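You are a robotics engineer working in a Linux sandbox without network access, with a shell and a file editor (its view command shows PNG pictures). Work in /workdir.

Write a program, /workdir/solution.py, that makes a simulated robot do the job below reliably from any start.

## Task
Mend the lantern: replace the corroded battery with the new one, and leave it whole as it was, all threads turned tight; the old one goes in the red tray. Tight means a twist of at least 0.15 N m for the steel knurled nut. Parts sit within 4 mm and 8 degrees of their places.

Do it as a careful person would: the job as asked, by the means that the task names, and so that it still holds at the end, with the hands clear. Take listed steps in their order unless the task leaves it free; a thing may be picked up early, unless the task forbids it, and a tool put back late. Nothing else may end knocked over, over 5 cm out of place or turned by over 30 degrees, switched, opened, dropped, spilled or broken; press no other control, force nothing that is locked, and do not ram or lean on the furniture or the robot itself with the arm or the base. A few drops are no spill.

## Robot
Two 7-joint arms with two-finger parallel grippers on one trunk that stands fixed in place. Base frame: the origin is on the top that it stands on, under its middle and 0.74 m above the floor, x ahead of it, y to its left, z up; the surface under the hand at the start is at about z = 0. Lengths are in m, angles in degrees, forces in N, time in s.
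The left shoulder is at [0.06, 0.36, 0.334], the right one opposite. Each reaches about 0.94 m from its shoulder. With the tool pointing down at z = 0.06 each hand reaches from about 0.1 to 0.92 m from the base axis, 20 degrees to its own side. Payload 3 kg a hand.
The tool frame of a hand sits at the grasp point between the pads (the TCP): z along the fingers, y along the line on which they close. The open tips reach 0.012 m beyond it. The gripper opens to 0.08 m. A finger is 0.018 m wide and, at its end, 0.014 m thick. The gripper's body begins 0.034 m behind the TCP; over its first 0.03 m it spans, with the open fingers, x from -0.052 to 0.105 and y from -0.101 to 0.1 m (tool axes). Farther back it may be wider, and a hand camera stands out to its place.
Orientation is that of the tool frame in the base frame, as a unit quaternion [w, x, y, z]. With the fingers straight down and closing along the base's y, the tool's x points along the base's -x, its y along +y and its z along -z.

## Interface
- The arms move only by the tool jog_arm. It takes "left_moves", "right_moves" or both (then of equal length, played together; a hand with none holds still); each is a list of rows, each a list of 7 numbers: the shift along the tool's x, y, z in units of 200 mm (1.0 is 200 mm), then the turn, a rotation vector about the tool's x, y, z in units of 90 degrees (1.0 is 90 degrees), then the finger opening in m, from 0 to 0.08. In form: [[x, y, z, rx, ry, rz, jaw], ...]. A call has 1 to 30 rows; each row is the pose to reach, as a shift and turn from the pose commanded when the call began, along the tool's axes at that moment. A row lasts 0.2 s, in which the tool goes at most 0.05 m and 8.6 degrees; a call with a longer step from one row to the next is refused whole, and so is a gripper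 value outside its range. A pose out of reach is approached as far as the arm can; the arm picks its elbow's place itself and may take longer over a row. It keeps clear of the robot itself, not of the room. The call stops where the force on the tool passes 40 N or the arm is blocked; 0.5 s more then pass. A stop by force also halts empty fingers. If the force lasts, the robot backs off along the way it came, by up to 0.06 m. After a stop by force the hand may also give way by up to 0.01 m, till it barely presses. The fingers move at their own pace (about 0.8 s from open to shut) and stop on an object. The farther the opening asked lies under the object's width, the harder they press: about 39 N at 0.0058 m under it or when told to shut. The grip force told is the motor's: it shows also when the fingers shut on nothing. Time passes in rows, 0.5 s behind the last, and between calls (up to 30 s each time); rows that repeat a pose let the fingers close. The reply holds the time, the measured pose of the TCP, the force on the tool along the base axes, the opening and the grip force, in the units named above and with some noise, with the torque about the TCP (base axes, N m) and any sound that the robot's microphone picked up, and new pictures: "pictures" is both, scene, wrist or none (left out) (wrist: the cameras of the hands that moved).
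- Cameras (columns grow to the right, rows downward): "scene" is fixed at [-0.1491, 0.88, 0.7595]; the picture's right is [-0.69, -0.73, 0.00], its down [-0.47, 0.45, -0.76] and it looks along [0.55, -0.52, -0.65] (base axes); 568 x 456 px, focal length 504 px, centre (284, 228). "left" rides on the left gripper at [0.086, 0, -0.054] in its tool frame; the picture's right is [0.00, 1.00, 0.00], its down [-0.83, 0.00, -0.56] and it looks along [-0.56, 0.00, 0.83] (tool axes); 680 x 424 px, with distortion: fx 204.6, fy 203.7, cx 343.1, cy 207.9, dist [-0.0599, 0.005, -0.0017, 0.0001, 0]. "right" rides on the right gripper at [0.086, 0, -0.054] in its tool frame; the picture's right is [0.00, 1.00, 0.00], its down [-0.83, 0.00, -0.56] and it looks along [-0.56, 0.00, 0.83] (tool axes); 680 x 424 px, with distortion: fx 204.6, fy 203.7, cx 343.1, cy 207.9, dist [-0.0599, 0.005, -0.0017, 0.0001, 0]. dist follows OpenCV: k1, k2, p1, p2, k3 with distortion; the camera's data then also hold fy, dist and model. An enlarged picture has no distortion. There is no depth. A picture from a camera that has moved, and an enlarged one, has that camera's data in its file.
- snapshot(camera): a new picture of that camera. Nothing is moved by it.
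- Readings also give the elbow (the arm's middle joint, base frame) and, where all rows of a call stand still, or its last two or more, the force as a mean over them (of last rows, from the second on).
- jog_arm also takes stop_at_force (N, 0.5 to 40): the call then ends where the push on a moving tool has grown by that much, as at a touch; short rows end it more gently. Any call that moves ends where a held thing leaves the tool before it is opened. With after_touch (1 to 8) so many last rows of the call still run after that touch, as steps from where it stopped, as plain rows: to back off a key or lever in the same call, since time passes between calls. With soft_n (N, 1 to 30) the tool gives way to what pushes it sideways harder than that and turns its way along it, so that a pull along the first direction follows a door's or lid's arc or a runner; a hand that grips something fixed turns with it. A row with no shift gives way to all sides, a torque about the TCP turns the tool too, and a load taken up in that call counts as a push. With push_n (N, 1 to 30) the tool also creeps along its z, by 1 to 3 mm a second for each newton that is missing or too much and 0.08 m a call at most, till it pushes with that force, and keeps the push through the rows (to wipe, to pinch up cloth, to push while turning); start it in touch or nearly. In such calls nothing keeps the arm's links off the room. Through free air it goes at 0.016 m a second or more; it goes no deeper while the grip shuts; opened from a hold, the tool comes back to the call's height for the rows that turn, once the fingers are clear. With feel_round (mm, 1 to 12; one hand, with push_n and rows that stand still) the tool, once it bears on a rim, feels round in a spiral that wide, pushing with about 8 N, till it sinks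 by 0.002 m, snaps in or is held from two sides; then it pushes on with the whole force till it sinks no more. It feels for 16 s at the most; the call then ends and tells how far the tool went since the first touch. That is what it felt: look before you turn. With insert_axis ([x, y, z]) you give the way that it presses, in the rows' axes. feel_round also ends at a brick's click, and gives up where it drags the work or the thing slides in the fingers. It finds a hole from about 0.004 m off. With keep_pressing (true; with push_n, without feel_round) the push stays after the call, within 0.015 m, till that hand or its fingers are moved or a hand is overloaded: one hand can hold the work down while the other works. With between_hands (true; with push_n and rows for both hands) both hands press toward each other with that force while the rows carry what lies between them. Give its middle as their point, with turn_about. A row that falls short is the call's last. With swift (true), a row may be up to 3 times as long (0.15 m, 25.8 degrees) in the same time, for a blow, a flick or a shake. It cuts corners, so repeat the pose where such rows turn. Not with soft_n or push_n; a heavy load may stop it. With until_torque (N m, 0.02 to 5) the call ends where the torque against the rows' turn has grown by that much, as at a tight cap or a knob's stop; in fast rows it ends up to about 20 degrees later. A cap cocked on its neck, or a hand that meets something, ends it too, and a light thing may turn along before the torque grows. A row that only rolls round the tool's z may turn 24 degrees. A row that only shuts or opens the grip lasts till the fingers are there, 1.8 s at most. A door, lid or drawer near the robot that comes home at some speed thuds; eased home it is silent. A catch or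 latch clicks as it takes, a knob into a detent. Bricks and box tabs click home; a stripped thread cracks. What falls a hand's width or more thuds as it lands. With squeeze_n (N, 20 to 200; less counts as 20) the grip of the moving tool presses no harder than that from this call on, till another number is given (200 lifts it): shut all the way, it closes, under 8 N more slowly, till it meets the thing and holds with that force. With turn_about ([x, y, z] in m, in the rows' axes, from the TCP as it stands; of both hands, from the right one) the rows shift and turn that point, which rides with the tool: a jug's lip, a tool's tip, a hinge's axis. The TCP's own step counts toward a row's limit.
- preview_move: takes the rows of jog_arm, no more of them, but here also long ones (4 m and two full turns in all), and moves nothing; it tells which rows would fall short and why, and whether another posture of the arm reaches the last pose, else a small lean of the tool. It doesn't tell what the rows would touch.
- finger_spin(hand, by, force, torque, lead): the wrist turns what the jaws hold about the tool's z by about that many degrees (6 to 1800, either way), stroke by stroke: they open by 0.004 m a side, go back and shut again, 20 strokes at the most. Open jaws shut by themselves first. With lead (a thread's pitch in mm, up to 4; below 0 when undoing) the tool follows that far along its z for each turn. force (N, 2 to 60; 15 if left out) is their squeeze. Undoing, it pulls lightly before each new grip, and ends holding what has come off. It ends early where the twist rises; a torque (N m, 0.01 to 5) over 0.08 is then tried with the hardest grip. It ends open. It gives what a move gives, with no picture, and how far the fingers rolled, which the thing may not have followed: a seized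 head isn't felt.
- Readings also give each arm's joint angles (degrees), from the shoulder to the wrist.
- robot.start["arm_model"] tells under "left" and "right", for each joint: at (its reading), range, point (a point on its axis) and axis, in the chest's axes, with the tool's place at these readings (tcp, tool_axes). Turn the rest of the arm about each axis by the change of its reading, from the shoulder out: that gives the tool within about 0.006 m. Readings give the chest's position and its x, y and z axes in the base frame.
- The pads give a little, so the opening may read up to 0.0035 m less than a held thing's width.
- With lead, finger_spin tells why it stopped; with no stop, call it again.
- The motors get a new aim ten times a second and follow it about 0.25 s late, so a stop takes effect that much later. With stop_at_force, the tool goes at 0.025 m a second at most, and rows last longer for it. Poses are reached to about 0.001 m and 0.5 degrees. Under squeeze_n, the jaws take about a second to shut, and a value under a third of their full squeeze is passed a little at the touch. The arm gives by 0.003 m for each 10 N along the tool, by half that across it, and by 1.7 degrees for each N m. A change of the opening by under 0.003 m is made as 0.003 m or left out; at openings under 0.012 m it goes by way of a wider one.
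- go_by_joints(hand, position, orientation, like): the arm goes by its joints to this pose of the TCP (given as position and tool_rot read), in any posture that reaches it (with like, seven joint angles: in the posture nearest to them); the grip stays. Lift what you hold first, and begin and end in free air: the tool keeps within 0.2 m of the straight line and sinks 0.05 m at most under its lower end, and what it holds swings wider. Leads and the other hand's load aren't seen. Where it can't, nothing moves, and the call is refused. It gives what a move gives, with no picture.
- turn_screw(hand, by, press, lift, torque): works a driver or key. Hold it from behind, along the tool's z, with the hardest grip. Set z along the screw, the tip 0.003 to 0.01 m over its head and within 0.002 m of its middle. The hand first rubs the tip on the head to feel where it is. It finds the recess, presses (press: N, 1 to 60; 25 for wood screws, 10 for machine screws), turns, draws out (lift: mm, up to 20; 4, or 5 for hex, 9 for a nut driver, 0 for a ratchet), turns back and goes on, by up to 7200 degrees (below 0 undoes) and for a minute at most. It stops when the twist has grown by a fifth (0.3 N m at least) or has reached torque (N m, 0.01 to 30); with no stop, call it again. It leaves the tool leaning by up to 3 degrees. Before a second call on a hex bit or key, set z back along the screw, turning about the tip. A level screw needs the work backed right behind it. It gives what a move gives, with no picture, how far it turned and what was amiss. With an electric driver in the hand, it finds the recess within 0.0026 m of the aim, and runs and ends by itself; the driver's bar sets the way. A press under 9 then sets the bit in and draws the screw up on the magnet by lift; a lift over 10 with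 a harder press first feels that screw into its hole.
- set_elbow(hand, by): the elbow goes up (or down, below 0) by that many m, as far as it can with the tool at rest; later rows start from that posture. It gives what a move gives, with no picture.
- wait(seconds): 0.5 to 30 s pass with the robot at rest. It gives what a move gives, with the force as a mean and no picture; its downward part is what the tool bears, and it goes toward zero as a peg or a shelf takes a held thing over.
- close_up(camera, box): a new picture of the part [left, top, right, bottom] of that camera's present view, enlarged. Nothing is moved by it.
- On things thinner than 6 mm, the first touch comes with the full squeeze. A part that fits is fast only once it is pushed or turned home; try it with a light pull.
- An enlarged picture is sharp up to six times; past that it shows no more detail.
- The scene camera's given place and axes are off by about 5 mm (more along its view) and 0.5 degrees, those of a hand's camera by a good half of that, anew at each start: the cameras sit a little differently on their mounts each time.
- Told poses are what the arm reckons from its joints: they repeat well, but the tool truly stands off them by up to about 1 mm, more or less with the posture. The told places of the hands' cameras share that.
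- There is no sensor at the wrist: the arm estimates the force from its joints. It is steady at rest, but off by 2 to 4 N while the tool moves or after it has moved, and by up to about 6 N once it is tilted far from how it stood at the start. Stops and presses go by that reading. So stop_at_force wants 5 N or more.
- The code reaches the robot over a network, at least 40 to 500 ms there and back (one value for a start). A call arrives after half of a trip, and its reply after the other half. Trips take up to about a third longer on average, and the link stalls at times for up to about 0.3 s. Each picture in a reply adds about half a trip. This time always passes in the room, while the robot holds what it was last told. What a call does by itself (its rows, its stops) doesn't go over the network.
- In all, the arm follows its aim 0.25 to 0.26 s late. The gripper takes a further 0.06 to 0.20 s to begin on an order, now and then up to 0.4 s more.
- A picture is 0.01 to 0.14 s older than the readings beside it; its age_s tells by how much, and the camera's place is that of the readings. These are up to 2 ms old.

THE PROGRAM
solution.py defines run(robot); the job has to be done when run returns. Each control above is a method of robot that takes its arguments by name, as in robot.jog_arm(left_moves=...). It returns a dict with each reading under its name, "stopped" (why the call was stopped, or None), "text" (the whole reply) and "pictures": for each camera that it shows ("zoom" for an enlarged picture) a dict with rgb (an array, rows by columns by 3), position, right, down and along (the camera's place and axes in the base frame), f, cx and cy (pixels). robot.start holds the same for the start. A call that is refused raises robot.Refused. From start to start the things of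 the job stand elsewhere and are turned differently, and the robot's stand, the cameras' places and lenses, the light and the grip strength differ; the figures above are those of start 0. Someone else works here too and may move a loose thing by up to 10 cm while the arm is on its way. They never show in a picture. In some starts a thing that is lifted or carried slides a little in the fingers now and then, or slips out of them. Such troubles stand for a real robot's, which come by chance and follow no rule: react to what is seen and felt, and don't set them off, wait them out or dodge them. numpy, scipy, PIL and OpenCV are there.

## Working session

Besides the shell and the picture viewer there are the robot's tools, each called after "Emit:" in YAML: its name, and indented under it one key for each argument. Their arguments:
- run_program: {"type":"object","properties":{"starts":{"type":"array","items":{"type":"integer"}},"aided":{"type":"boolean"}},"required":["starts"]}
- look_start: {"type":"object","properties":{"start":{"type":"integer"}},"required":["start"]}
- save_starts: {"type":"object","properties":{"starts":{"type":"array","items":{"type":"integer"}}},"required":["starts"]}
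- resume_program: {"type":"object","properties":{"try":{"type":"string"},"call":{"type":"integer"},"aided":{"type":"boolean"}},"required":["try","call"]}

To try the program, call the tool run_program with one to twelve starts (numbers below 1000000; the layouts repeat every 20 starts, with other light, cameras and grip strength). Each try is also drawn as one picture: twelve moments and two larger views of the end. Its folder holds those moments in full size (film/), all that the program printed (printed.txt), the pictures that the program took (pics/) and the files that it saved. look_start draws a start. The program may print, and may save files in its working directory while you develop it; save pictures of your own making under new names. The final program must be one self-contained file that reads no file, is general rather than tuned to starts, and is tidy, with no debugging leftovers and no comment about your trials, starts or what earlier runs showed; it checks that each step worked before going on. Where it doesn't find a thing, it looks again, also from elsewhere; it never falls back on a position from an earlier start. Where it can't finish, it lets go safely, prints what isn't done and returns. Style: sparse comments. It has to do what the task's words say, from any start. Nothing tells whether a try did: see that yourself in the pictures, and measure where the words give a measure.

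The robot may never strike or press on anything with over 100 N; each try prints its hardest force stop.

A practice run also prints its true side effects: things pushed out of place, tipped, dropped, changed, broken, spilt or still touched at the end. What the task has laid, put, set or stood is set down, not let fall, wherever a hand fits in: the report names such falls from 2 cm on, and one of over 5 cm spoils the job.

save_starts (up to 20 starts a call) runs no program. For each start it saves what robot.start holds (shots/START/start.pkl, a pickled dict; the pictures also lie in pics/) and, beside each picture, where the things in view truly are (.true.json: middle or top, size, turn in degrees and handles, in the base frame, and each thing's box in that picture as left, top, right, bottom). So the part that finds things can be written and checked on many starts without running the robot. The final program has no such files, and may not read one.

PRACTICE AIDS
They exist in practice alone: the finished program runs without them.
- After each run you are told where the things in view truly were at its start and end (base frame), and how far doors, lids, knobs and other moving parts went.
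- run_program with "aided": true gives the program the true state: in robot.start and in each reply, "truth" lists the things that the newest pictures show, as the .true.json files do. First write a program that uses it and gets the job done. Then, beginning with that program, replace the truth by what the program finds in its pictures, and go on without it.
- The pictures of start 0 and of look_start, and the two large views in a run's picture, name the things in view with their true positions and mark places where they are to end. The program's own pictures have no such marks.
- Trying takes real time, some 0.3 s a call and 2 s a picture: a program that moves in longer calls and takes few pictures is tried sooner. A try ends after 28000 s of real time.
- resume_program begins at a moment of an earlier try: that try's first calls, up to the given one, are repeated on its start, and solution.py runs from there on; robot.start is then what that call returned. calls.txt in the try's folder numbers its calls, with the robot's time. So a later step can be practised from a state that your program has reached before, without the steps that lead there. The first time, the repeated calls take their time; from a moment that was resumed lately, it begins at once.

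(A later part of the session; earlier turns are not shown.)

```bash
cd /workdir && ls && wc -l src/*.py && cat build.sh story.sh tn.sh && cat src/job.py
```

```text
R5.pkl
R5b.pkl
R7.pkl
S.pkl
S5.pkl
W5.pkl
__pycache__
a.out
b.out
ba.out
ba.py
ba_src
build.sh
dev.py
e1.py
e2.py
e3.py
e4.py
e5.py
e6.py
e7.py
ed.py
geo.py
ik.py
kin.py
lost.py
mc.py
mc2.py
mc3.py
mc4.py
mc5.py
mc6.py
mc7.py
mc8.py
mc9.py
mont.py
pics
reach.py
runs
shots
solution.py
src
src_v0
src_v1
src_v2
src_v3
src_v4
start0
story.sh
t1.py
t10.py
t11.py
t12.py
t13.py
t14.py
t15.py
t16.py
t17.py
t18.py
t2.py
t3.out
t3.py
t4.py
t5.py
t6.py
t7.py
t8.py
t9.py
tab.py
tb.sh
tn.sh
tum.py
tv.sh
v
   72 src/base0.py
   45 src/bench.py
   93 src/camera.py
   15 src/dev.py
  394 src/job.py
  152 src/look.py
  207 src/motion.py
  184 src/parts.py
  191 src/plan.py
  282 src/shape.py
  104 src/trace.py
   41 src/x1.py
   34 src/x2.py
   28 src/x3.py
   38 src/x4.py
   20 src/x5.py
   19 src/x6.py
 1919 total
#!/bin/sh
cd /workdir/src && cat motion.py camera.py shape.py parts.py bench.py plan.py look.py job.py "$@" > ../solution.py && cd .. && python3 -m py_compile solution.py && wc -l solution.py
#!/bin/sh
# story.sh run_start : one line per drop
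awk '/^  #/{n=substr($1,2)} /^DROP/{printf "\n#%s %s %s", n, substr($2,1,6), substr($0,index($0,"["))} /^    cands/&&/half 0.025/{match($0,/\[[^[]*\[[^]]*\]/); x=substr($0,RSTART+1,RLENGTH-1); gsub(/ +/," ",x); printf " {%s}", x} /^DRAG/{printf " DRAG"} /^    grip regrasp/{printf " G"} /^    grip skew/{printf " K"} /^MOVE_LANTERN/{printf " ML"} /fit .* see_on_studs/{printf " studs%s",$NF} /^!! Trouble/&&!/slip$/&&!/as it lay/{printf " !%s(%s)", n, substr($0,12,34)} /leant/{printf " LEANT"} END{print ""}' /workdir/runs/$1/trace.txt | cut -c1-${2:-330}
#!/bin/sh
# tn.sh run_start from to [width]
grep -v "T \(leaflet\|red bolt\|long\|blue\)" /workdir/runs/$1/trace.txt | awk -v a="$2" -v b="$3" '$1 ~ /^#[0-9]+$/ {n=substr($1,2)+0} n>=a && n<=b' | sed "s/stopped in row \([0-9]*\) (left hand): //; s/{'stop_at_force': \([0-9]*\)}/sf\1/; s/ tz [-0-9.]*//; s/the force on the tool changed/touch/" | cut -c1-${4:-170}


class Job(Watcher):
    def __init__(self, robot):
        super().__init__(robot)
        self.held = self.grip = self.hold = self.sighted = self.goal = self.place = None
        self.tight, self.trail = [], []

    def travel(self, goal):
        """Up, across and down to the goal, high enough to pass over everything."""
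        start, cloud = self.arm.aim, hand_points(self.arm.jaw)
        if self.held:
            cloud = np.vstack([cloud, self.hold.place(self.held.shape.cloud)])
        gap = self.room(self.held)

        def room(tool, sag=0.0):
            return gap(np.vstack([self.arm.underside(tool, self.arm.jaw), tool.place(cloud)]) - UP * sag)

        wanted = np.clip(min(room(start), room(goal)), 0.012, 0.025)
        lowest = min(start.p[2], goal.p[2])
        if np.linalg.norm((goal.p - start.p)[:2]) > 0.04:
            lowest = max(lowest, 0.115 - (cloud @ goal.R[2]).min())
        for z in np.arange(lowest, max(lowest, 0.42) + 0.001, 0.01):
            way = [start.at_least(z), goal.at_least(z)]
            if min(room(tool, 0.015) for tool in self.arm.steps(way, 0.015, arc=True)) >= wanted:
                break
        self.arm.go(*way, arc=True)
        if self.arm.go(goal, arc=True, stop_at_force=15):
            raise Trouble('the hand met something on its way')
        if self.held:
            self.held.pose = self.arm.tool @ self.hold

    def calibrate(self):
        views = []
        for yaw, z in ((-90, 0.25), (0, 0.21), (90, 0.25), (180, 0.22)):
            self.travel(self.body.pose @ Pose([0, 0, z], down(yaw)))
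            views.append(self.picture((self.whole, self.body.pose)))
            if yaw == -90:
                self.fit_lantern(views[0])
        self.put_lantern(fit(self.whole, self.body.pose, views, calibrate=True)[0])

    def approach(self, part, grip):
        self.grip, self.arm.jaw, self.goal = grip, grip.opening, part.pose @ grip
        self.travel(self.goal.backed(HOVER))
        self.see(part)
        tool = part.pose @ grip
        if tool.apart(self.goal)[1] > 20:
            raise Trouble(f'the {part.name} stands turned')
        self.arm.go(tool.backed(HOVER - 0.015))
        if self.arm.go(tool, step=0.004, stop_at_force=7):
            raise Trouble(f'the hand met something at the {part.name}')

    def close_on(self, part):
        self.arm.grip(0.0)
        if not self.holding():
            raise Trouble(f'no grip on the {part.name}')

    def holding(self):
        return self.arm.jaw == 0 and -0.005 < self.arm.width - self.grip.width < 0.003

    def take(self, part):
        self.close_on(part)
        off = (part.pose @ self.grip).local(self.arm.tool.p)
        self.held, self.hold = part, Pose(-off * [1, 0, 1]) @ self.grip.inverse()

    def sight(self):
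        """Note how the part looks in the fingers, to tell later how far it slid."""
        view = self.picture((self.held.shape, self.held.pose))
        tool = view.told @ self.eye.inverse()
        doubt = np.kron(np.eye(2), tool.R) @ np.diag([0.003, 0.001, 0.003, 0.01, 0.02, 0.01])
        self.sighted = tool.inverse() @ fit(self.held.shape, tool @ self.hold, [view], doubt, self.things(self.held))[0]

    def see_hold(self):
        """Correct the hold for a slide, and measure the lantern in the same picture."""
        part, pose = self.held, self.arm.tool @ self.hold
        view = self.picture((part.shape, pose), (BODY, self.body.pose))
        tool = view.told @ self.eye.inverse()
        before = tool @ self.sighted
        now, share = best_fit(part.shape, [before.raised(-drop) for drop in (0, 0.004, 0.008, 0.012)], view, SLID,
                              self.things(part), 0.003)
        if share < 0.45:
            raise Trouble(f'the {part.name} has shifted in the fingers')
        slide = Pose((now.p - before.p) @ tool.R)
        self.hold, self.sighted = slide @ self.hold, slide @ self.sighted
        part.pose = tool @ self.hold
        self.fit_lantern(view)

    def lower(self, tool, force=6):
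        """Down till the load bears; returns by how much the tool stays above its goal."""
        self.arm.go(tool.raised(-0.004), step=0.0025, stop_at_force=force)
        return self.arm.tool.p[2] - tool.p[2]

    def open(self):
        self.held = None
        self.arm.grip(self.grip.opening)

    def let_go(self, part):
        self.open()
        self.arm.go(self.arm.aim.backed(HOVER), step=0.02)
        self.see(part)

    def carry_lantern(self, way):
        """By its handle and just off the bench."""
        self.take(self.body)
        self.arm.go(self.arm.aim.raised(0.011), step=0.004)
        self.arm.go(*[(pose @ self.grip).raised(0.011) for pose in way], step=0.012)
        self.lower(way[-1] @ self.grip)
        self.put_lantern(way[-1])
        self.let_go(self.body)

    def move_lantern(self, loose):
        self.approach(self.body, self.lantern_grip(self.body.pose))
        self.watch()
        self.trail.append(self.body.pose)
        self.carry_lantern([self.work_place(self.grip, loose)])

    def return_lantern(self):
        self.approach(self.body, self.lantern_grip(self.body.pose, *self.trail))
        self.carry_lantern(self.trail[::-1])

    def at_nut(self, nut, angle=0.0):
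        return (standing(*nut.pose.p[:2], self.seat(nut).p[2], self.body.pose.yaw) @ nut.grip).turned(angle)

    def wind(self, nut, degrees):
        nut.slack = min(nut.slack + degrees, THREAD)
        nut.pose = standing(*nut.pose.p[:2], self.seat(nut).p[2], self.body.pose.yaw)

    def follow(self, nut, angles):
        """See how far the lantern has turned about the nut; the angles are guesses."""
        pivot, before = Pose(nut.pose.p), self.body.pose
        self.fit_lantern(self.picture((BODY, before), (HANDLE, self.handle.pose)),
                         *[pivot.turned(angle) @ pivot.inverse() @ before for angle in angles])
        return wrap(self.body.pose.yaw - before.yaw)

    def spin_nut(self, nut, sign, strokes):
        """Quick strokes on a nut that runs free; a sign above 0 undoes."""
        self.arm.go(self.at_nut(nut, -sign * STROKE), jaw=nut.grip.opening)
        rows, swing = [], sign * np.linspace(-STROKE, STROKE, 5)
        for _ in range(strokes):
            for angle in swing:
                rows.append((self.at_nut(nut, angle), 0.0))
                self.wind(nut, sign * GAIN / len(swing))
            rows += [(self.at_nut(nut, angle), nut.grip.opening) for angle in swing[::-1]]
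        self.arm.jog(rows)
        self.follow(nut, (0, 6 * sign))

    def wrench(self, nut, sign, steps):
        """A slow stroke that presses the lantern to the bench, whose friction then sets the twist.

        Returns whether the nut took the lantern along under the full push.
        """
        self.arm.go(self.at_nut(nut, -sign * STROKE), jaw=nut.grip.opening)
        self.close_on(nut)
        height, firm = self.arm.tool.p[2], False
        self.arm.go(self.arm.aim.raised(-PUSH), step=0.0015, pressing=True)
        self.follow(nut, (0,))
        for _ in range(steps):
            self.arm.go(self.arm.aim.turned(sign * 10), pressing=True)
            followed = self.follow(nut, (0, 5 * sign, 10 * sign))
            self.wind(nut, sign * 10 - followed)
            sunk = height - self.arm.tool.p[2] > 0.003
            firm = sign * followed > 5 and self.arm.load > 17 and not sunk
            if sunk or sign * followed > 5:
                break
        self.arm.go(self.arm.aim.raised(PUSH - 0.001), step=0.004, pressing=True)
        self.open()
        return firm

    def unscrew(self, nut):
        nut.pose = Pose(nut.pose.p, self.body.pose.R)
        self.approach(nut, nut.grip)
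        if nut.slack < 30 and self.wrench(nut, 1, 4) and self.wrench(nut, 1, 4):
            raise Trouble('a nut is seized')
        for _ in range(16):
            if nut.slack >= THREAD:
                self.arm.go(self.at_nut(nut))
                self.take(nut)
                if not self.arm.go(self.arm.aim.raised(0.006), step=0.001, stop_at_force=6):
                    return
                self.open()
            self.spin_nut(nut, 1, 3)
        raise Trouble('a nut does not come off')

    def screw_on(self, nut):
        while nut.slack > GAIN:
            self.spin_nut(nut, -1, int(min(3, nut.slack // GAIN)))
        while nut.slack > -720:
            if self.wrench(nut, -1, 8):
                nut.slack = 0
                self.tight.append(nut)
                self.arm.go(self.at_nut(nut))
                return
        nut.slack = THREAD
        raise Trouble('a nut does not turn tight')

    def take_off(self, part, choose_place):
        if part in self.nuts:
            self.unscrew(part)
        else:
            self.approach(part, part.grip)
            self.take(part)
        self.watch()
        self.place = choose_place(part, self.hold.inverse(), self.grip.opening)
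        self.mounted.remove(part)
        self.arm.go(self.arm.aim.raised(CLEAR - (self.arm.aim @ self.hold).p[2]), step=0.006)
        self.set_down(*self.place)

    def set_down(self, release, rest):
        part, self.goal = self.held, release @ self.hold.inverse()
        self.travel(self.goal.raised(0.04))
        if part is self.old and self.in_tray(part):
            self.see(self.tray)
        if not -0.004 < self.lower(self.goal) < 0.024:
            raise Trouble(f'the {part.name} does not reach the bench')
        part.pose = rest
        self.let_go(part)

    def park(self):
        with suppress(Trouble):
            self.place = self.free_place(self.held, self.hold.inverse(), self.grip.opening)
        self.set_down(*self.place)

    def lift(self, part, grip):
        self.approach(part, grip)
        self.take(part)
        self.place = part.pose, part.pose
        if grip is part.grip:
            self.sight()
        self.arm.go(self.arm.aim.raised(0.02), step=0.006)

    def square_up(self, part, grip):
        self.approach(part, grip)
        self.tried.append(self.goal)
        self.arm.grip(0.0)
        self.open()
        self.arm.go(self.arm.aim.backed(HOVER), step=0.02)

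    def set_right(self, part):
        """Turn the part or set it down anew, till it stands on the bench where the plain grip reaches it."""
        for _ in range(8):
            grip, place = self.next_grip(part)
            if grip is part.grip:
                return
            if place:
                self.lift(part, grip)
                self.set_down(*place)
            else:
                self.square_up(part, grip)
            if not self.examine(part, part.pose):
                self.lose(part)
        raise Trouble(f'the {part.name} does not come to stand')

    def pick_up(self, part):
        self.set_right(part)
        self.lift(part, part.grip)

    def put_on(self, part):
        """Over the studs and down; where it catches on an edge, feel round for the way in."""
        def at(height, shift=np.zeros(3)):
            return self.seat(part).raised(height) @ Pose(shift) @ self.hold.inverse()

        clear = CLEAR - self.seat(part).p[2]
        self.travel(at(clear + 0.022) if part in self.nuts else at(clear) @ Pose([-0.045, 0, 0]))
        self.see_hold()
        self.arm.go(at(clear))
        left = self.lower(at(0))
        for k, shift in enumerate([np.zeros(3), *PROBES]):
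            if left < 0.0025:
                break
            self.arm.go(self.arm.aim.raised(0.003))
            if k == 0:
                self.see_hold()
            self.arm.go(at(self.arm.aim.p[2] - at(0).p[2], shift))
            left = self.lower(at(0, shift), 9)
        if abs(left) > 0.0035:
            raise Trouble(f'the {part.name} does not go home')
        part.pose = self.seat(part)
        self.mounted.append(part)

    def remove(self, part):
        if part in self.mounted:
            self.take_off(part, self.free_place)
        elif self.in_reach(part):
            self.set_right(part)

    def discard(self, part):
        if part in self.mounted:
            self.take_off(part, self.tray_place)
        while not self.in_tray(part):
            self.pick_up(part)
            self.set_down(*self.tray_place(part, self.hold.inverse(), self.grip.opening))

    def refit(self, part):
        if part in self.mounted and not self.seated(part):
            self.remove(part)
        if part not in self.mounted:
            self.pick_up(part)
            self.put_on(part)
            self.open()
        else:
            self.approach(part, part.grip)
        if part in self.nuts:
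            self.screw_on(part)
        self.let_go(part)
        if not self.seated(part):
            raise Trouble(f'the {part.name} is off its place')

    def refit_nuts(self):
        """A nut that lies out of reach comes last: by then the lantern can be lifted away from it."""
        while loose := [nut for nut in self.nuts[::-1] if nut not in self.tight]:
            handy = [nut for nut in loose if nut in self.mounted or self.in_reach(nut)]
            if self.tight and not handy:
                self.move_lantern(loose[0])
            self.refit((handy or loose)[0])

    def free_hand(self):
        """Set down what the hand still holds, and leave the things."""
        part = self.held
        if part and part not in self.mounted:
            pose = self.arm.tool @ self.hold
            if part is self.body:
                self.put_lantern(standing(*pose.p[:2], 0, pose.yaw))
            else:
                part.pose = pose
            if not self.holding():
                self.missing.append(part)
            elif part is self.body:
                self.lower(part.pose @ self.hold.inverse())
            else:
                return self.park()
        self.held = None
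        self.arm.go(self.arm.tool, pressing=True)
        self.arm.grip(max(self.arm.jaw, min(self.arm.width + 0.008, 0.08)))
        with suppress(Trouble):
            self.arm.go(self.arm.aim.backed(0.04), step=0.01)

    def recover(self):
        self.free_hand()
        while self.missing:
            part = self.missing[0]
            if part in self.mounted:
                self.mounted.remove(part)
            if part not in (self.body, self.tray) and np.linalg.norm((part.pose.p - self.seat(part).p)[:2]) < 0.06:
                self.arm.jaw = part.grip.opening
                self.travel(self.seat(part).raised(HOVER).at_least(CLEAR - 0.05) @ part.grip)
                if self.see_on_studs(part):
                    self.mounted.append(part)
            if part not in self.mounted:
                self.find(part)
            self.missing = [other for other in self.missing if other is not part]

    def persist(self, step, *args):
        for attempt in range(9, -1, -1):
            try:
                if attempt < 9:
                    self.recover()
                return step(*args)
            except (Trouble, self.robot.Refused) as trouble:
                self.tried += [self.goal] * bool(self.goal)
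                self.goal = None
                if not attempt:
                    raise Trouble(trouble)

    def give_up(self):
        """Leave nothing in the hand: what finds no place goes down where it is."""
        with suppress(Trouble, self.robot.Refused):
            self.free_hand()
        with suppress(Trouble, self.robot.Refused):
            if self.held:
                self.lower(Pose(self.arm.aim.p * [1, 1, 0], self.arm.aim.R))
        with suppress(Trouble, self.robot.Refused):
            self.held = None
            self.free_hand()
            self.rise()

    def steps(self):
        return [('clear the right arm away', self.clear_right_arm), ('find the things', self.survey),
                ('bring the lantern in reach', self.move_lantern, self.new), ('measure the lantern', self.calibrate),
                *[(f'take off the {part.name}', self.remove, part) for part in (*self.nuts, self.handle, self.hood, self.bridge)],
                ('put the corroded battery in the tray', self.discard, self.old),
                *[(f'fit the {part.name}', self.refit, part) for part in (self.new, self.bridge, self.hood, self.handle)],
                ('fit and tighten the nuts', self.refit_nuts), ('stand the lantern back', self.return_lantern), ('lift the hand clear', self.rise)]


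def run(robot):
    job = Job(robot)
    steps = job.steps()
    try:
        while steps:
            job.persist(*steps[0][1:])
            del steps[0]
    except Trouble as trouble:
        print(f'Stopped: {trouble}. Not done:', '; '.join(step[0] for step in steps))
        job.give_up()
```

```bash
cd /workdir && cat src/motion.py src/parts.py
```

```text
from contextlib import suppress
from functools import cached_property, lru_cache
from itertools import product
from operator import itemgetter

import cv2
import numpy as np
from scipy import ndimage
from scipy.spatial import ConvexHull
from scipy.spatial.transform import Rotation

UP = np.array([0.0, 0.0, 1.0])
DOWN = np.diag([-1.0, 1.0, -1.0])


class Trouble(Exception):
    pass


def turn(axis, degrees):
    return Rotation.from_euler(axis, degrees, degrees=True).as_matrix()


def down(yaw, pitch=0.0):
    """Fingers down, hand camera looking toward yaw; pitch leans the wrist that way too."""
    return turn('z', yaw) @ turn('y', pitch) @ DOWN


def wrap(angle, period=360.0):
    return (angle + period / 2) % period - period / 2


def heading(v):
    return np.degrees(np.arctan2(v[..., 1], v[..., 0]))


def yaw_of(R):
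    return heading(R[..., 1]) - 90


def lean_of(R):
    return np.arccos(np.clip(-R[..., 2, 2], -1, 1))


def rotvec(R):
    return Rotation.from_matrix(R).as_rotvec()


def spin(v):
    return Rotation.from_rotvec(v).as_matrix()


class Pose:
    """A pose; for weighing many at once, p and R may be stacks."""

    def __init__(self, p, R=np.eye(3)):
        self.p, self.R = np.array(p, float), R

    def __matmul__(self, other):
        return Pose(self.p + (self.R @ other.p[..., None])[..., 0], self.R @ other.R)

    def __getitem__(self, index):
        return Pose(self.p[index], self.R[index])

    @property
    def origin(self):
        return self.p if self.p.ndim == 1 else self.p[:, None]

    def place(self, points):
        return np.asarray(points, float) @ np.swapaxes(self.R, -1, -2) + self.origin

    def local(self, points):
        return (np.asarray(points, float) - self.origin) @ self.R

    def inverse(self):
        return Pose(self.local(np.zeros(3)), self.R.T)

    def nudged(self, d):
        return Pose(self.p + d[:3], spin(d[3:]) @ self.R)

    def way_to(self, other):
        return np.concatenate([other.p - self.p, rotvec(other.R @ self.R.T)])

    def apart(self, other):
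        """Distance and angle."""
        d = self.way_to(other)
        return np.array([np.linalg.norm(d[:3]), np.degrees(np.linalg.norm(d[3:]))])

    def raised(self, height):
        return Pose(self.p + UP * height, self.R)

    def at_least(self, z):
        return self.raised(max(z - self.p[2], 0))

    def backed(self, length):
        return Pose(self.p - self.R[..., 2] * length, self.R)

    def turned(self, degrees):
        return Pose(self.p, turn('z', degrees) @ self.R)

    @property
    def yaw(self):
        return heading(self.R[:, 0])


def standing(x, y, z=0.0, yaw=0.0):
    return Pose([x, y, z], turn('z', yaw))


def every(places, turns):
    return Pose(np.repeat(places, len(turns), 0), np.tile(turns, (len(places), 1, 1)))


class Arm:
    WRIST, CRANK = 0.207, 0.088
    FOREARM = np.array([(inward, right, rise) for right in np.linspace(-0.07, 0.13, 7)
                        for inward, rise in ((0.03, -0.02), (0.05, -0.05), (0.09, -0.065), (0.14, -0.045), (0.18, -0.01))])

    def __init__(self, robot, hand):
        self.robot, self.hand, self.jaw = robot, hand, 0.08
        self.shoulder = np.add(robot.start['chest position'], robot.start['arm_model'][hand]['point'][0])
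        self.mid_roll = -45 if hand == 'left' else 45
        self.read(robot.start)
        self.aim = self.tool

    def read(self, reply):
        w, x, y, z = reply[self.hand + '_tool_rot']
        self.tool = Pose(reply[self.hand + '_position'], Rotation.from_quat([x, y, z, w]).as_matrix())
        self.width, self.load = reply[self.hand + '_width'], reply[self.hand + '_ft_force'][2]
        self.joints = np.array(reply[self.hand + '_joint angles'])
        return reply['stopped']

    def reaches(self, tool, margin=0.0):
        """Whether the tool can stand so, and come there from above."""
        to_shoulder = np.array([self.shoulder - tool.backed(self.WRIST).p - UP * rise for rise in np.linspace(0, 0.16, 5)])
        along = np.sum(to_shoulder * tool.R[..., 2], -1)
        span = np.hypot(along, np.sqrt(np.sum(to_shoulder ** 2, -1) - along ** 2) - self.CRANK)
        roll = wrap(yaw_of(tool.R) - heading(tool.p - self.shoulder) - self.mid_roll)
        within = (span > 0.219 + margin) & (span < 0.67 - margin) & (along > -0.75 * span)
        return within.all(0) & (np.abs(roll) < 154 - 800 * margin)

    def underside(self, tool, opening):
        """Points under the hand, the wrist and the forearm."""
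        wrist = tool.backed(self.WRIST).p
        inward = (self.shoulder - wrist) * [1, 1, 0]
        inward /= np.linalg.norm(inward, axis=-1, keepdims=True)
        axes = np.stack(np.broadcast_arrays(inward, np.cross(UP, inward), UP), -1)
        return np.concatenate([tool.place(hand_points(opening)), Pose(wrist, axes).place(self.FOREARM)], -2)

    def polar(self, pose):
        """The wrist's bearing, distance and height from the shoulder, the tool's lean, and its roll."""
        wrist = pose.backed(self.WRIST).p - self.shoulder
        R = turn('z', -heading(wrist)) @ pose.R
        lean = np.cross(R[:, 2], UP)
        lean /= np.sinc(lean_of(R) / np.pi)
        roll = wrap(yaw_of(spin(-lean) @ R) - self.mid_roll)
        return np.array([heading(wrist), np.hypot(*wrist[:2]), wrist[2], *lean, roll])

    def from_polar(self, bearing, distance, height, *lean_and_roll):
        *lean, roll = lean_and_roll
        arm = Pose(self.shoulder, turn('z', bearing)) @ Pose([distance, 0, height], spin(lean) @ down(roll + self.mid_roll))
        return arm.backed(-self.WRIST)

    def steps(self, way, step, arc=False):
        """Poses along the way, no more than step apart; with arc, the way leads round the shoulder."""
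        poses = []
        for start, end in zip(way, way[1:]):
            def pose(t):
                if arc:
                    return self.from_polar(*(self.polar(start) * (1 - t) + self.polar(end) * t))
                return start.nudged(start.way_to(end) * t)

            pace = 100 * np.max([pose(t).apart(pose(t + 0.01)) for t in (0, 0.5, 0.99)], 0)
            n = max(1, int(np.ceil(np.max(pace / [step, min(8.0, step * 400)]))))
            poses += [pose(k / n) for k in range(1, n + 1)]
        return poses

    def row(self, pose, jaw):
        step = self.aim.inverse() @ pose
        return [*(step.p / 0.2).tolist(), *(rotvec(step.R) / (np.pi / 2)).tolist(), float(jaw)]

    def jog(self, poses_and_jaws, pressing=False, **options):
        """Returns whether a touch ended the move. Rows count from the commanded pose, which aim keeps track of."""
        rows = [self.row(*item) for item in poses_and_jaws]
        stopped = self.read(self.robot.jog_arm(**{self.hand + '_moves': rows}, **options))
        self.aim, self.jaw = poses_and_jaws[-1]
        miss = np.max(self.aim.apart(self.tool) / [0.002, 1.7]) * (not pressing)
        self.aim = self.aim.nudged(self.aim.way_to(self.tool) * (1.0 if stopped or miss > 1 else 0.0 if pressing else 0.3))
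        if stopped and 'force on the tool changed' in stopped:
            return True
        if stopped or miss > 3:
            raise Trouble(stopped or 'the arm fell short')
        return False

    def go(self, *way, jaw=None, step=0.04, arc=False, **options):
        poses = self.steps([self.aim, *way], step, arc)
        jaw = self.jaw if jaw is None else jaw
        return any(self.jog([(pose, jaw) for pose in poses[k:k + 30]], **options) for k in range(0, len(poses), 30))

    def unwind(self):
        """Back to the pose and posture of the start, for a shoulder that has wound itself up."""
        position, orientation, like = (self.robot.start[f'{self.hand}_{key}'] for key in ('position', 'tool_rot', 'joint angles'))
        self.read(self.robot.go_by_joints(hand=self.hand, position=position, orientation=orientation, like=like))
        self.aim = self.tool

    def grip(self, jaw):
        self.jog([(self.aim, jaw)] * 2)


STUD, STUD_TOP, CLEAR = 43, 0.147, 0.162
THREAD, LEAD = 2160, 0.001
STROKE, GAIN = 40, 77.5
HOVER, PUSH = 0.06, 0.0105
REGRASP = 3
PROBES = [turn('z', 360 * k / n)[:, 0] * radius for radius, n in ((0.0009, 6), (0.0018, 12), (0.003, 12)) for k in range(n)]


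def holes(colour, radius, *heights, xs=(-STUD, STUD)):
    return [(colour, ring(x, radius, z)[::-1]) for x in xs for z in heights]


def lamp(*profile):
    return lathe(0, *profile)[:, [0, 2, 1]] * [1, -1, 1] + [0, 0, 40.4]


BATTERY = Shape([('casing', box(23.45, 23.45, (0, 100), 1.9)), *[('steel', lathe(x, (3, 100), (3, 104.9))) for x in (-13, 13)]],
                [('red', patch((-21.1, -5), 19.1, 100))])
BODY = Shape([('orange', box(51.35, 28.75, (0, 78))), ('orange', lamp((23, 28.75), (37, 60.9))),
              ('dark', lamp((39.3, 60.9), (39.3, 74.9))),
              *[('steel', lathe(x, (2.95, 78), (2.95, 145.9), (2.45, 146.7))) for x in (-STUD, STUD)]],
             [('dark', patch((-24.4, 24.4), 24.4, 78)), ('red', patch((-37.8, -27.8), 20, 78))])
BRIDGE = Shape([('green', box(48.6, 10.05, (0, 12)))],
               holes('green', 3.6, 0, 12) + holes('green', 4.6, 12, xs=(-13, 13))
               + [('orange', patch(x, 4.1, 12)) for x in ((-39.1, -17.9), (17.9, 39.1))])
HOOD = Shape([('orange', box(52.75, 28.85, (0, 47)))], [*holes('orange', 4.25, 47), ('orange', patch((-50.15, 50.15), 26.25, 0)[::-1])])
HANDLE = Shape([('dark', box(51.8, 11.85, (0, 6))), ('dark', box(6.5, 39.5, (0, 6))),
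                *[('dark', box(6.5, y, (6, 31))) for y in ((32.7, 39.5), (-39.5, -32.7))],
                ('dark', box(7.75, 41.8, (30.3, 43.9), 3.2))], holes('dark', 3.5, 0, 6))
NUT = Shape([('steel', lathe(0, (10.55, 2.65), (10.55, 14))), ('steel', lathe(0, (6, 0), (6, 2.65)))],
            holes('steel', 3.05, 0, 14, xs=(0,)))
TRAY = Shape([('red', np.vstack([box(65, 58, (0, 30)), box(58, 65, (0, 30)), box(63, 63, (0, 30))]))])
HOLLOW_TRAY = Shape([('red', box(62, 62, (0, 4)))]
                    + [('red', box((59, 65), 63, (0, 30)) @ turn('z', yaw)) for yaw in range(0, 360, 90)])
FILLING = Shape([('casing', box(42, 42, (0, 110)))])


@lru_cache
def joined(*parts):
    def moved(items, part):
        return [(colour, points + part.seat.p * 1000) for colour, points in items]
    return Shape([item for part in parts for item in moved(part.shape.pieces, part)])


def hand_shape(opening):
    y = opening * 500
    pad = box(9.5, (y, y + 14.5), (-9, 12))
    knuckle = np.vstack([box(9.5, (y + 4, y + 14.5), (-9, -8)), box(11, (y + 12, y + 26), (-24, -22))])
    root = box(12, (y + 2, y + 27), (-38, -23))
    fingers = [piece * [1, side, 1] for piece in (pad, knuckle, root) for side in (1, -1)]
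    return Shape([('casing', piece) for piece in (*fingers, box((-30, 22), 100, (-90, -36)))])


def plates(*items):
    """Points on level plates, each given by its centre, half sizes and height."""
    spaced = [[np.linspace(c - h, c + h, int(h / 0.011) + 2) for c, h in zip(centre, half)] + [[z]] for centre, half, z in items]
    return np.vstack([np.stack(np.meshgrid(*axes), -1).reshape(-1, 3) for axes in spaced])


FINGER = plates(((0, 0.007), (0.009, 0.007), 0.012), ((0, 0.017), (0.009, 0.009), -0.01))
PALM = plates(((0, 0), (0.027, 0.103), -0.035), ((-0.04, 0), (0.012, 0.018), -0.044), ((0.083, 0), (0.023, 0.02), -0.053),
              ((0.11, 0), (0.008, 0.02), -0.088), *[((-0.04, 0.04), (0.03, 0.03), z) for z in (-0.118, -0.138)],
              *[((0, 0), (half, half), z) for half, z in ((0.045, -0.09), (0.045, -0.12), (0.06, -0.16), (0.06, -0.2), (0.07, -0.24))])
HAND = np.vstack([FINGER, FINGER * [1, -1, 1], PALM])
OPENS = np.outer(np.repeat([0.5, -0.5, 0], [len(FINGER), len(FINGER), len(PALM)]), [0, 1, 0])


def hand_points(opening):
    """The hand's underside in the tool frame."""
    return HAND + np.multiply.outer(opening, OPENS)


def strain(tool, opening):
    """The cost of a leaning hand; without bound where it would meet the bench."""
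    lean, lowest = lean_of(tool.R), tool.place(hand_points(opening))[..., 2].min(-1)
    return np.where((lean < 1.1) & (lowest > 0.002), 0.3 * lean ** 2 + 2 * lean ** 4, np.inf)


def between_fingers(shape, tool):
    """How far the shape reaches up between the fingers, and how wide it is there."""
    across, aside, deep = np.moveaxis(tool.local(shape.cloud), -1, 0)
    return -deep.min(-1), 2 * np.max(np.abs(aside) * (np.abs(across) < 0.014) * (deep < 0.016), -1)


class Grip(Pose):
    """The tool's pose on a part, the width between the pads there, and the cost of so poor a hold; or a stack of grips."""

    def __init__(self, p, R, width, cost=0.0, play=0.012):
        super().__init__(p, R)
        self.fields = [self.p, R, *np.broadcast_arrays(width, cost, play, self.p[..., 0])[:3]]
        self.width, self.cost, play = self.fields[2:]
        self.opening = self.width + play

    def __getitem__(self, index):
        return Grip(*[field[index] for field in self.fields])

    def skewed(self, shape, pose, skew):
        """Turned about the upright and opened wider: as the fingers shut, they turn the part after them."""
        tool = pose.inverse() @ (pose @ self).turned(skew)
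        return Grip(tool.p, tool.R, np.maximum(between_fingers(shape, tool)[1], self.width), play=0.008)


def foremost(costs, grips, count):
    """The indices of the cheapest grips, one for each direction."""
    order = np.argsort(costs)[:np.sum(costs < np.inf)]
    return order[np.sort(np.unique(grips.R[order].round(3) + 0, axis=0, return_index=True)[1])[:count]]


def pinches(shape, axis, width, middle, span):
    """Grips from all round that close along the axis: on the middle, and moved by up to span (mm)."""
    y = np.eye(3)['xyz'.index(axis)]
    ways = [turn(axis, angle) @ np.roll(y, 1) for angle in range(0, 360, 10)]
    offsets = list(product(*[np.unique(np.linspace(-half, half, 5 if half > 29 else 3)) for half in span]))
    on = every(np.add(middle, offsets) / 1000, [np.column_stack([np.cross(side, z), side, z]) for z in ways for side in (y, -y)])
    for back in (-0.008, 0.0, 0.004, 0.008):
        cost = np.linalg.norm(on.p - shape.middle, axis=1) + 1500 * (back + 0.008) ** 2
        grips = Grip(on.backed(back).p, on.R, width / 1000, cost)
        deep, wide = between_fingers(shape, grips)
        yield grips[(deep < 0.027) & (wide < grips.width + 0.004)]


class Part:
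    """seat: its pose on the lantern; grip: the plain one, which mounts it; rests: the ways it lies, upright first."""

    def __init__(self, name, shape, period=360, seat=(0.0, 0.0), grip=None, rests=(), pinch=()):
        self.name, self.shape, self.period, self.grip, self.pinch = name, shape, period, grip, pinch
        self.seat = standing(seat[0], 0, seat[1])
        self.rests = [shape.lying(turn('zy', angles)) for angles in ((0, 0), *rests)]
        self.pose, self.slack = None, 0.0

    @property
    def middle(self):
        return self.pose.place(self.shape.middle)

    @property
    def stands(self):
        return self.pose.R[2, 2] > 0.999 and self.pose.p[2] < 0.006

    @property
    def proud(self):
        """How far above its seat a nut stands, slack degrees from tight."""
        return np.clip(self.slack, 0, THREAD) / 360 * LEAD

    @cached_property
    def grips(self):
        stacks = [self.grip[None], *[grips for way in self.pinch for grips in pinches(self.shape, *way)]]
        return Grip(*map(np.concatenate, zip(*[grips.fields for grips in stacks])))

    def alike(self, pose):
        return [pose @ standing(0, 0, 0, yaw) for yaw in range(0, 360, self.period)]

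    def releases(self, rest, hold, opening):
        """The ways to set it down at rest, as cost and pose: level, or tipped no farther than it will fall back."""
        R = rest.R @ hold.R
        axis, poses = np.cross(UP, R[..., 2]) / (np.sin(lean_of(R))[..., None] + 1e-6), []
        for tip in np.radians(np.arange(0, 51, 10)):
            tipped = spin(axis * tip) @ rest.R
            pivot = self.shape.corners[np.argmin(tipped[..., 2, :] @ self.shape.corners.T, -1)]
            poses.append(Pose(rest.place(pivot) * [1, 1, 0], tipped) @ Pose(-pivot))
        rising = np.cumprod(np.diff([(pose @ Pose(self.shape.middle)).p[..., 2] for pose in poses], axis=0) > 0, 0)
        rising[0], on_finger = 1, 1.5 * R[..., 2, 1] ** 2
        return [(np.where(rising[k], strain(pose @ hold, opening) + on_finger + 0.3 * k, np.inf), pose)
                for k, pose in enumerate(poses[:-1])]

    def taking(self, pose):
        return strain(pose @ self.grips, self.grips.opening) + self.grips.cost

    @cached_property
    def to_go(self):
        """For each grip, the cost of setting down and taking anew till the plain grip is reached."""
        take = np.array([self.taking(rest) for rest in self.rests])
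        leave = np.min([[cost for cost, _ in self.releases(rest, self.grips, self.grips.opening)] for rest in self.rests], 1)
        to_go = np.array([0] + [np.inf] * (take.shape[1] - 1))
        for _ in range(4):
            to_go[1:] = np.min(leave + REGRASP + np.min(take + to_go, 1)[:, None], 0)[1:]
        return to_go

    @cached_property
    def takings(self):
        """For each rest, cost and grip of the best ways to take it up."""
        costs = [self.taking(rest) + self.to_go for rest in self.rests]
        return [[(cost[k], self.grips[k]) for k in foremost(cost, self.grips, 40)] for cost in costs]
```

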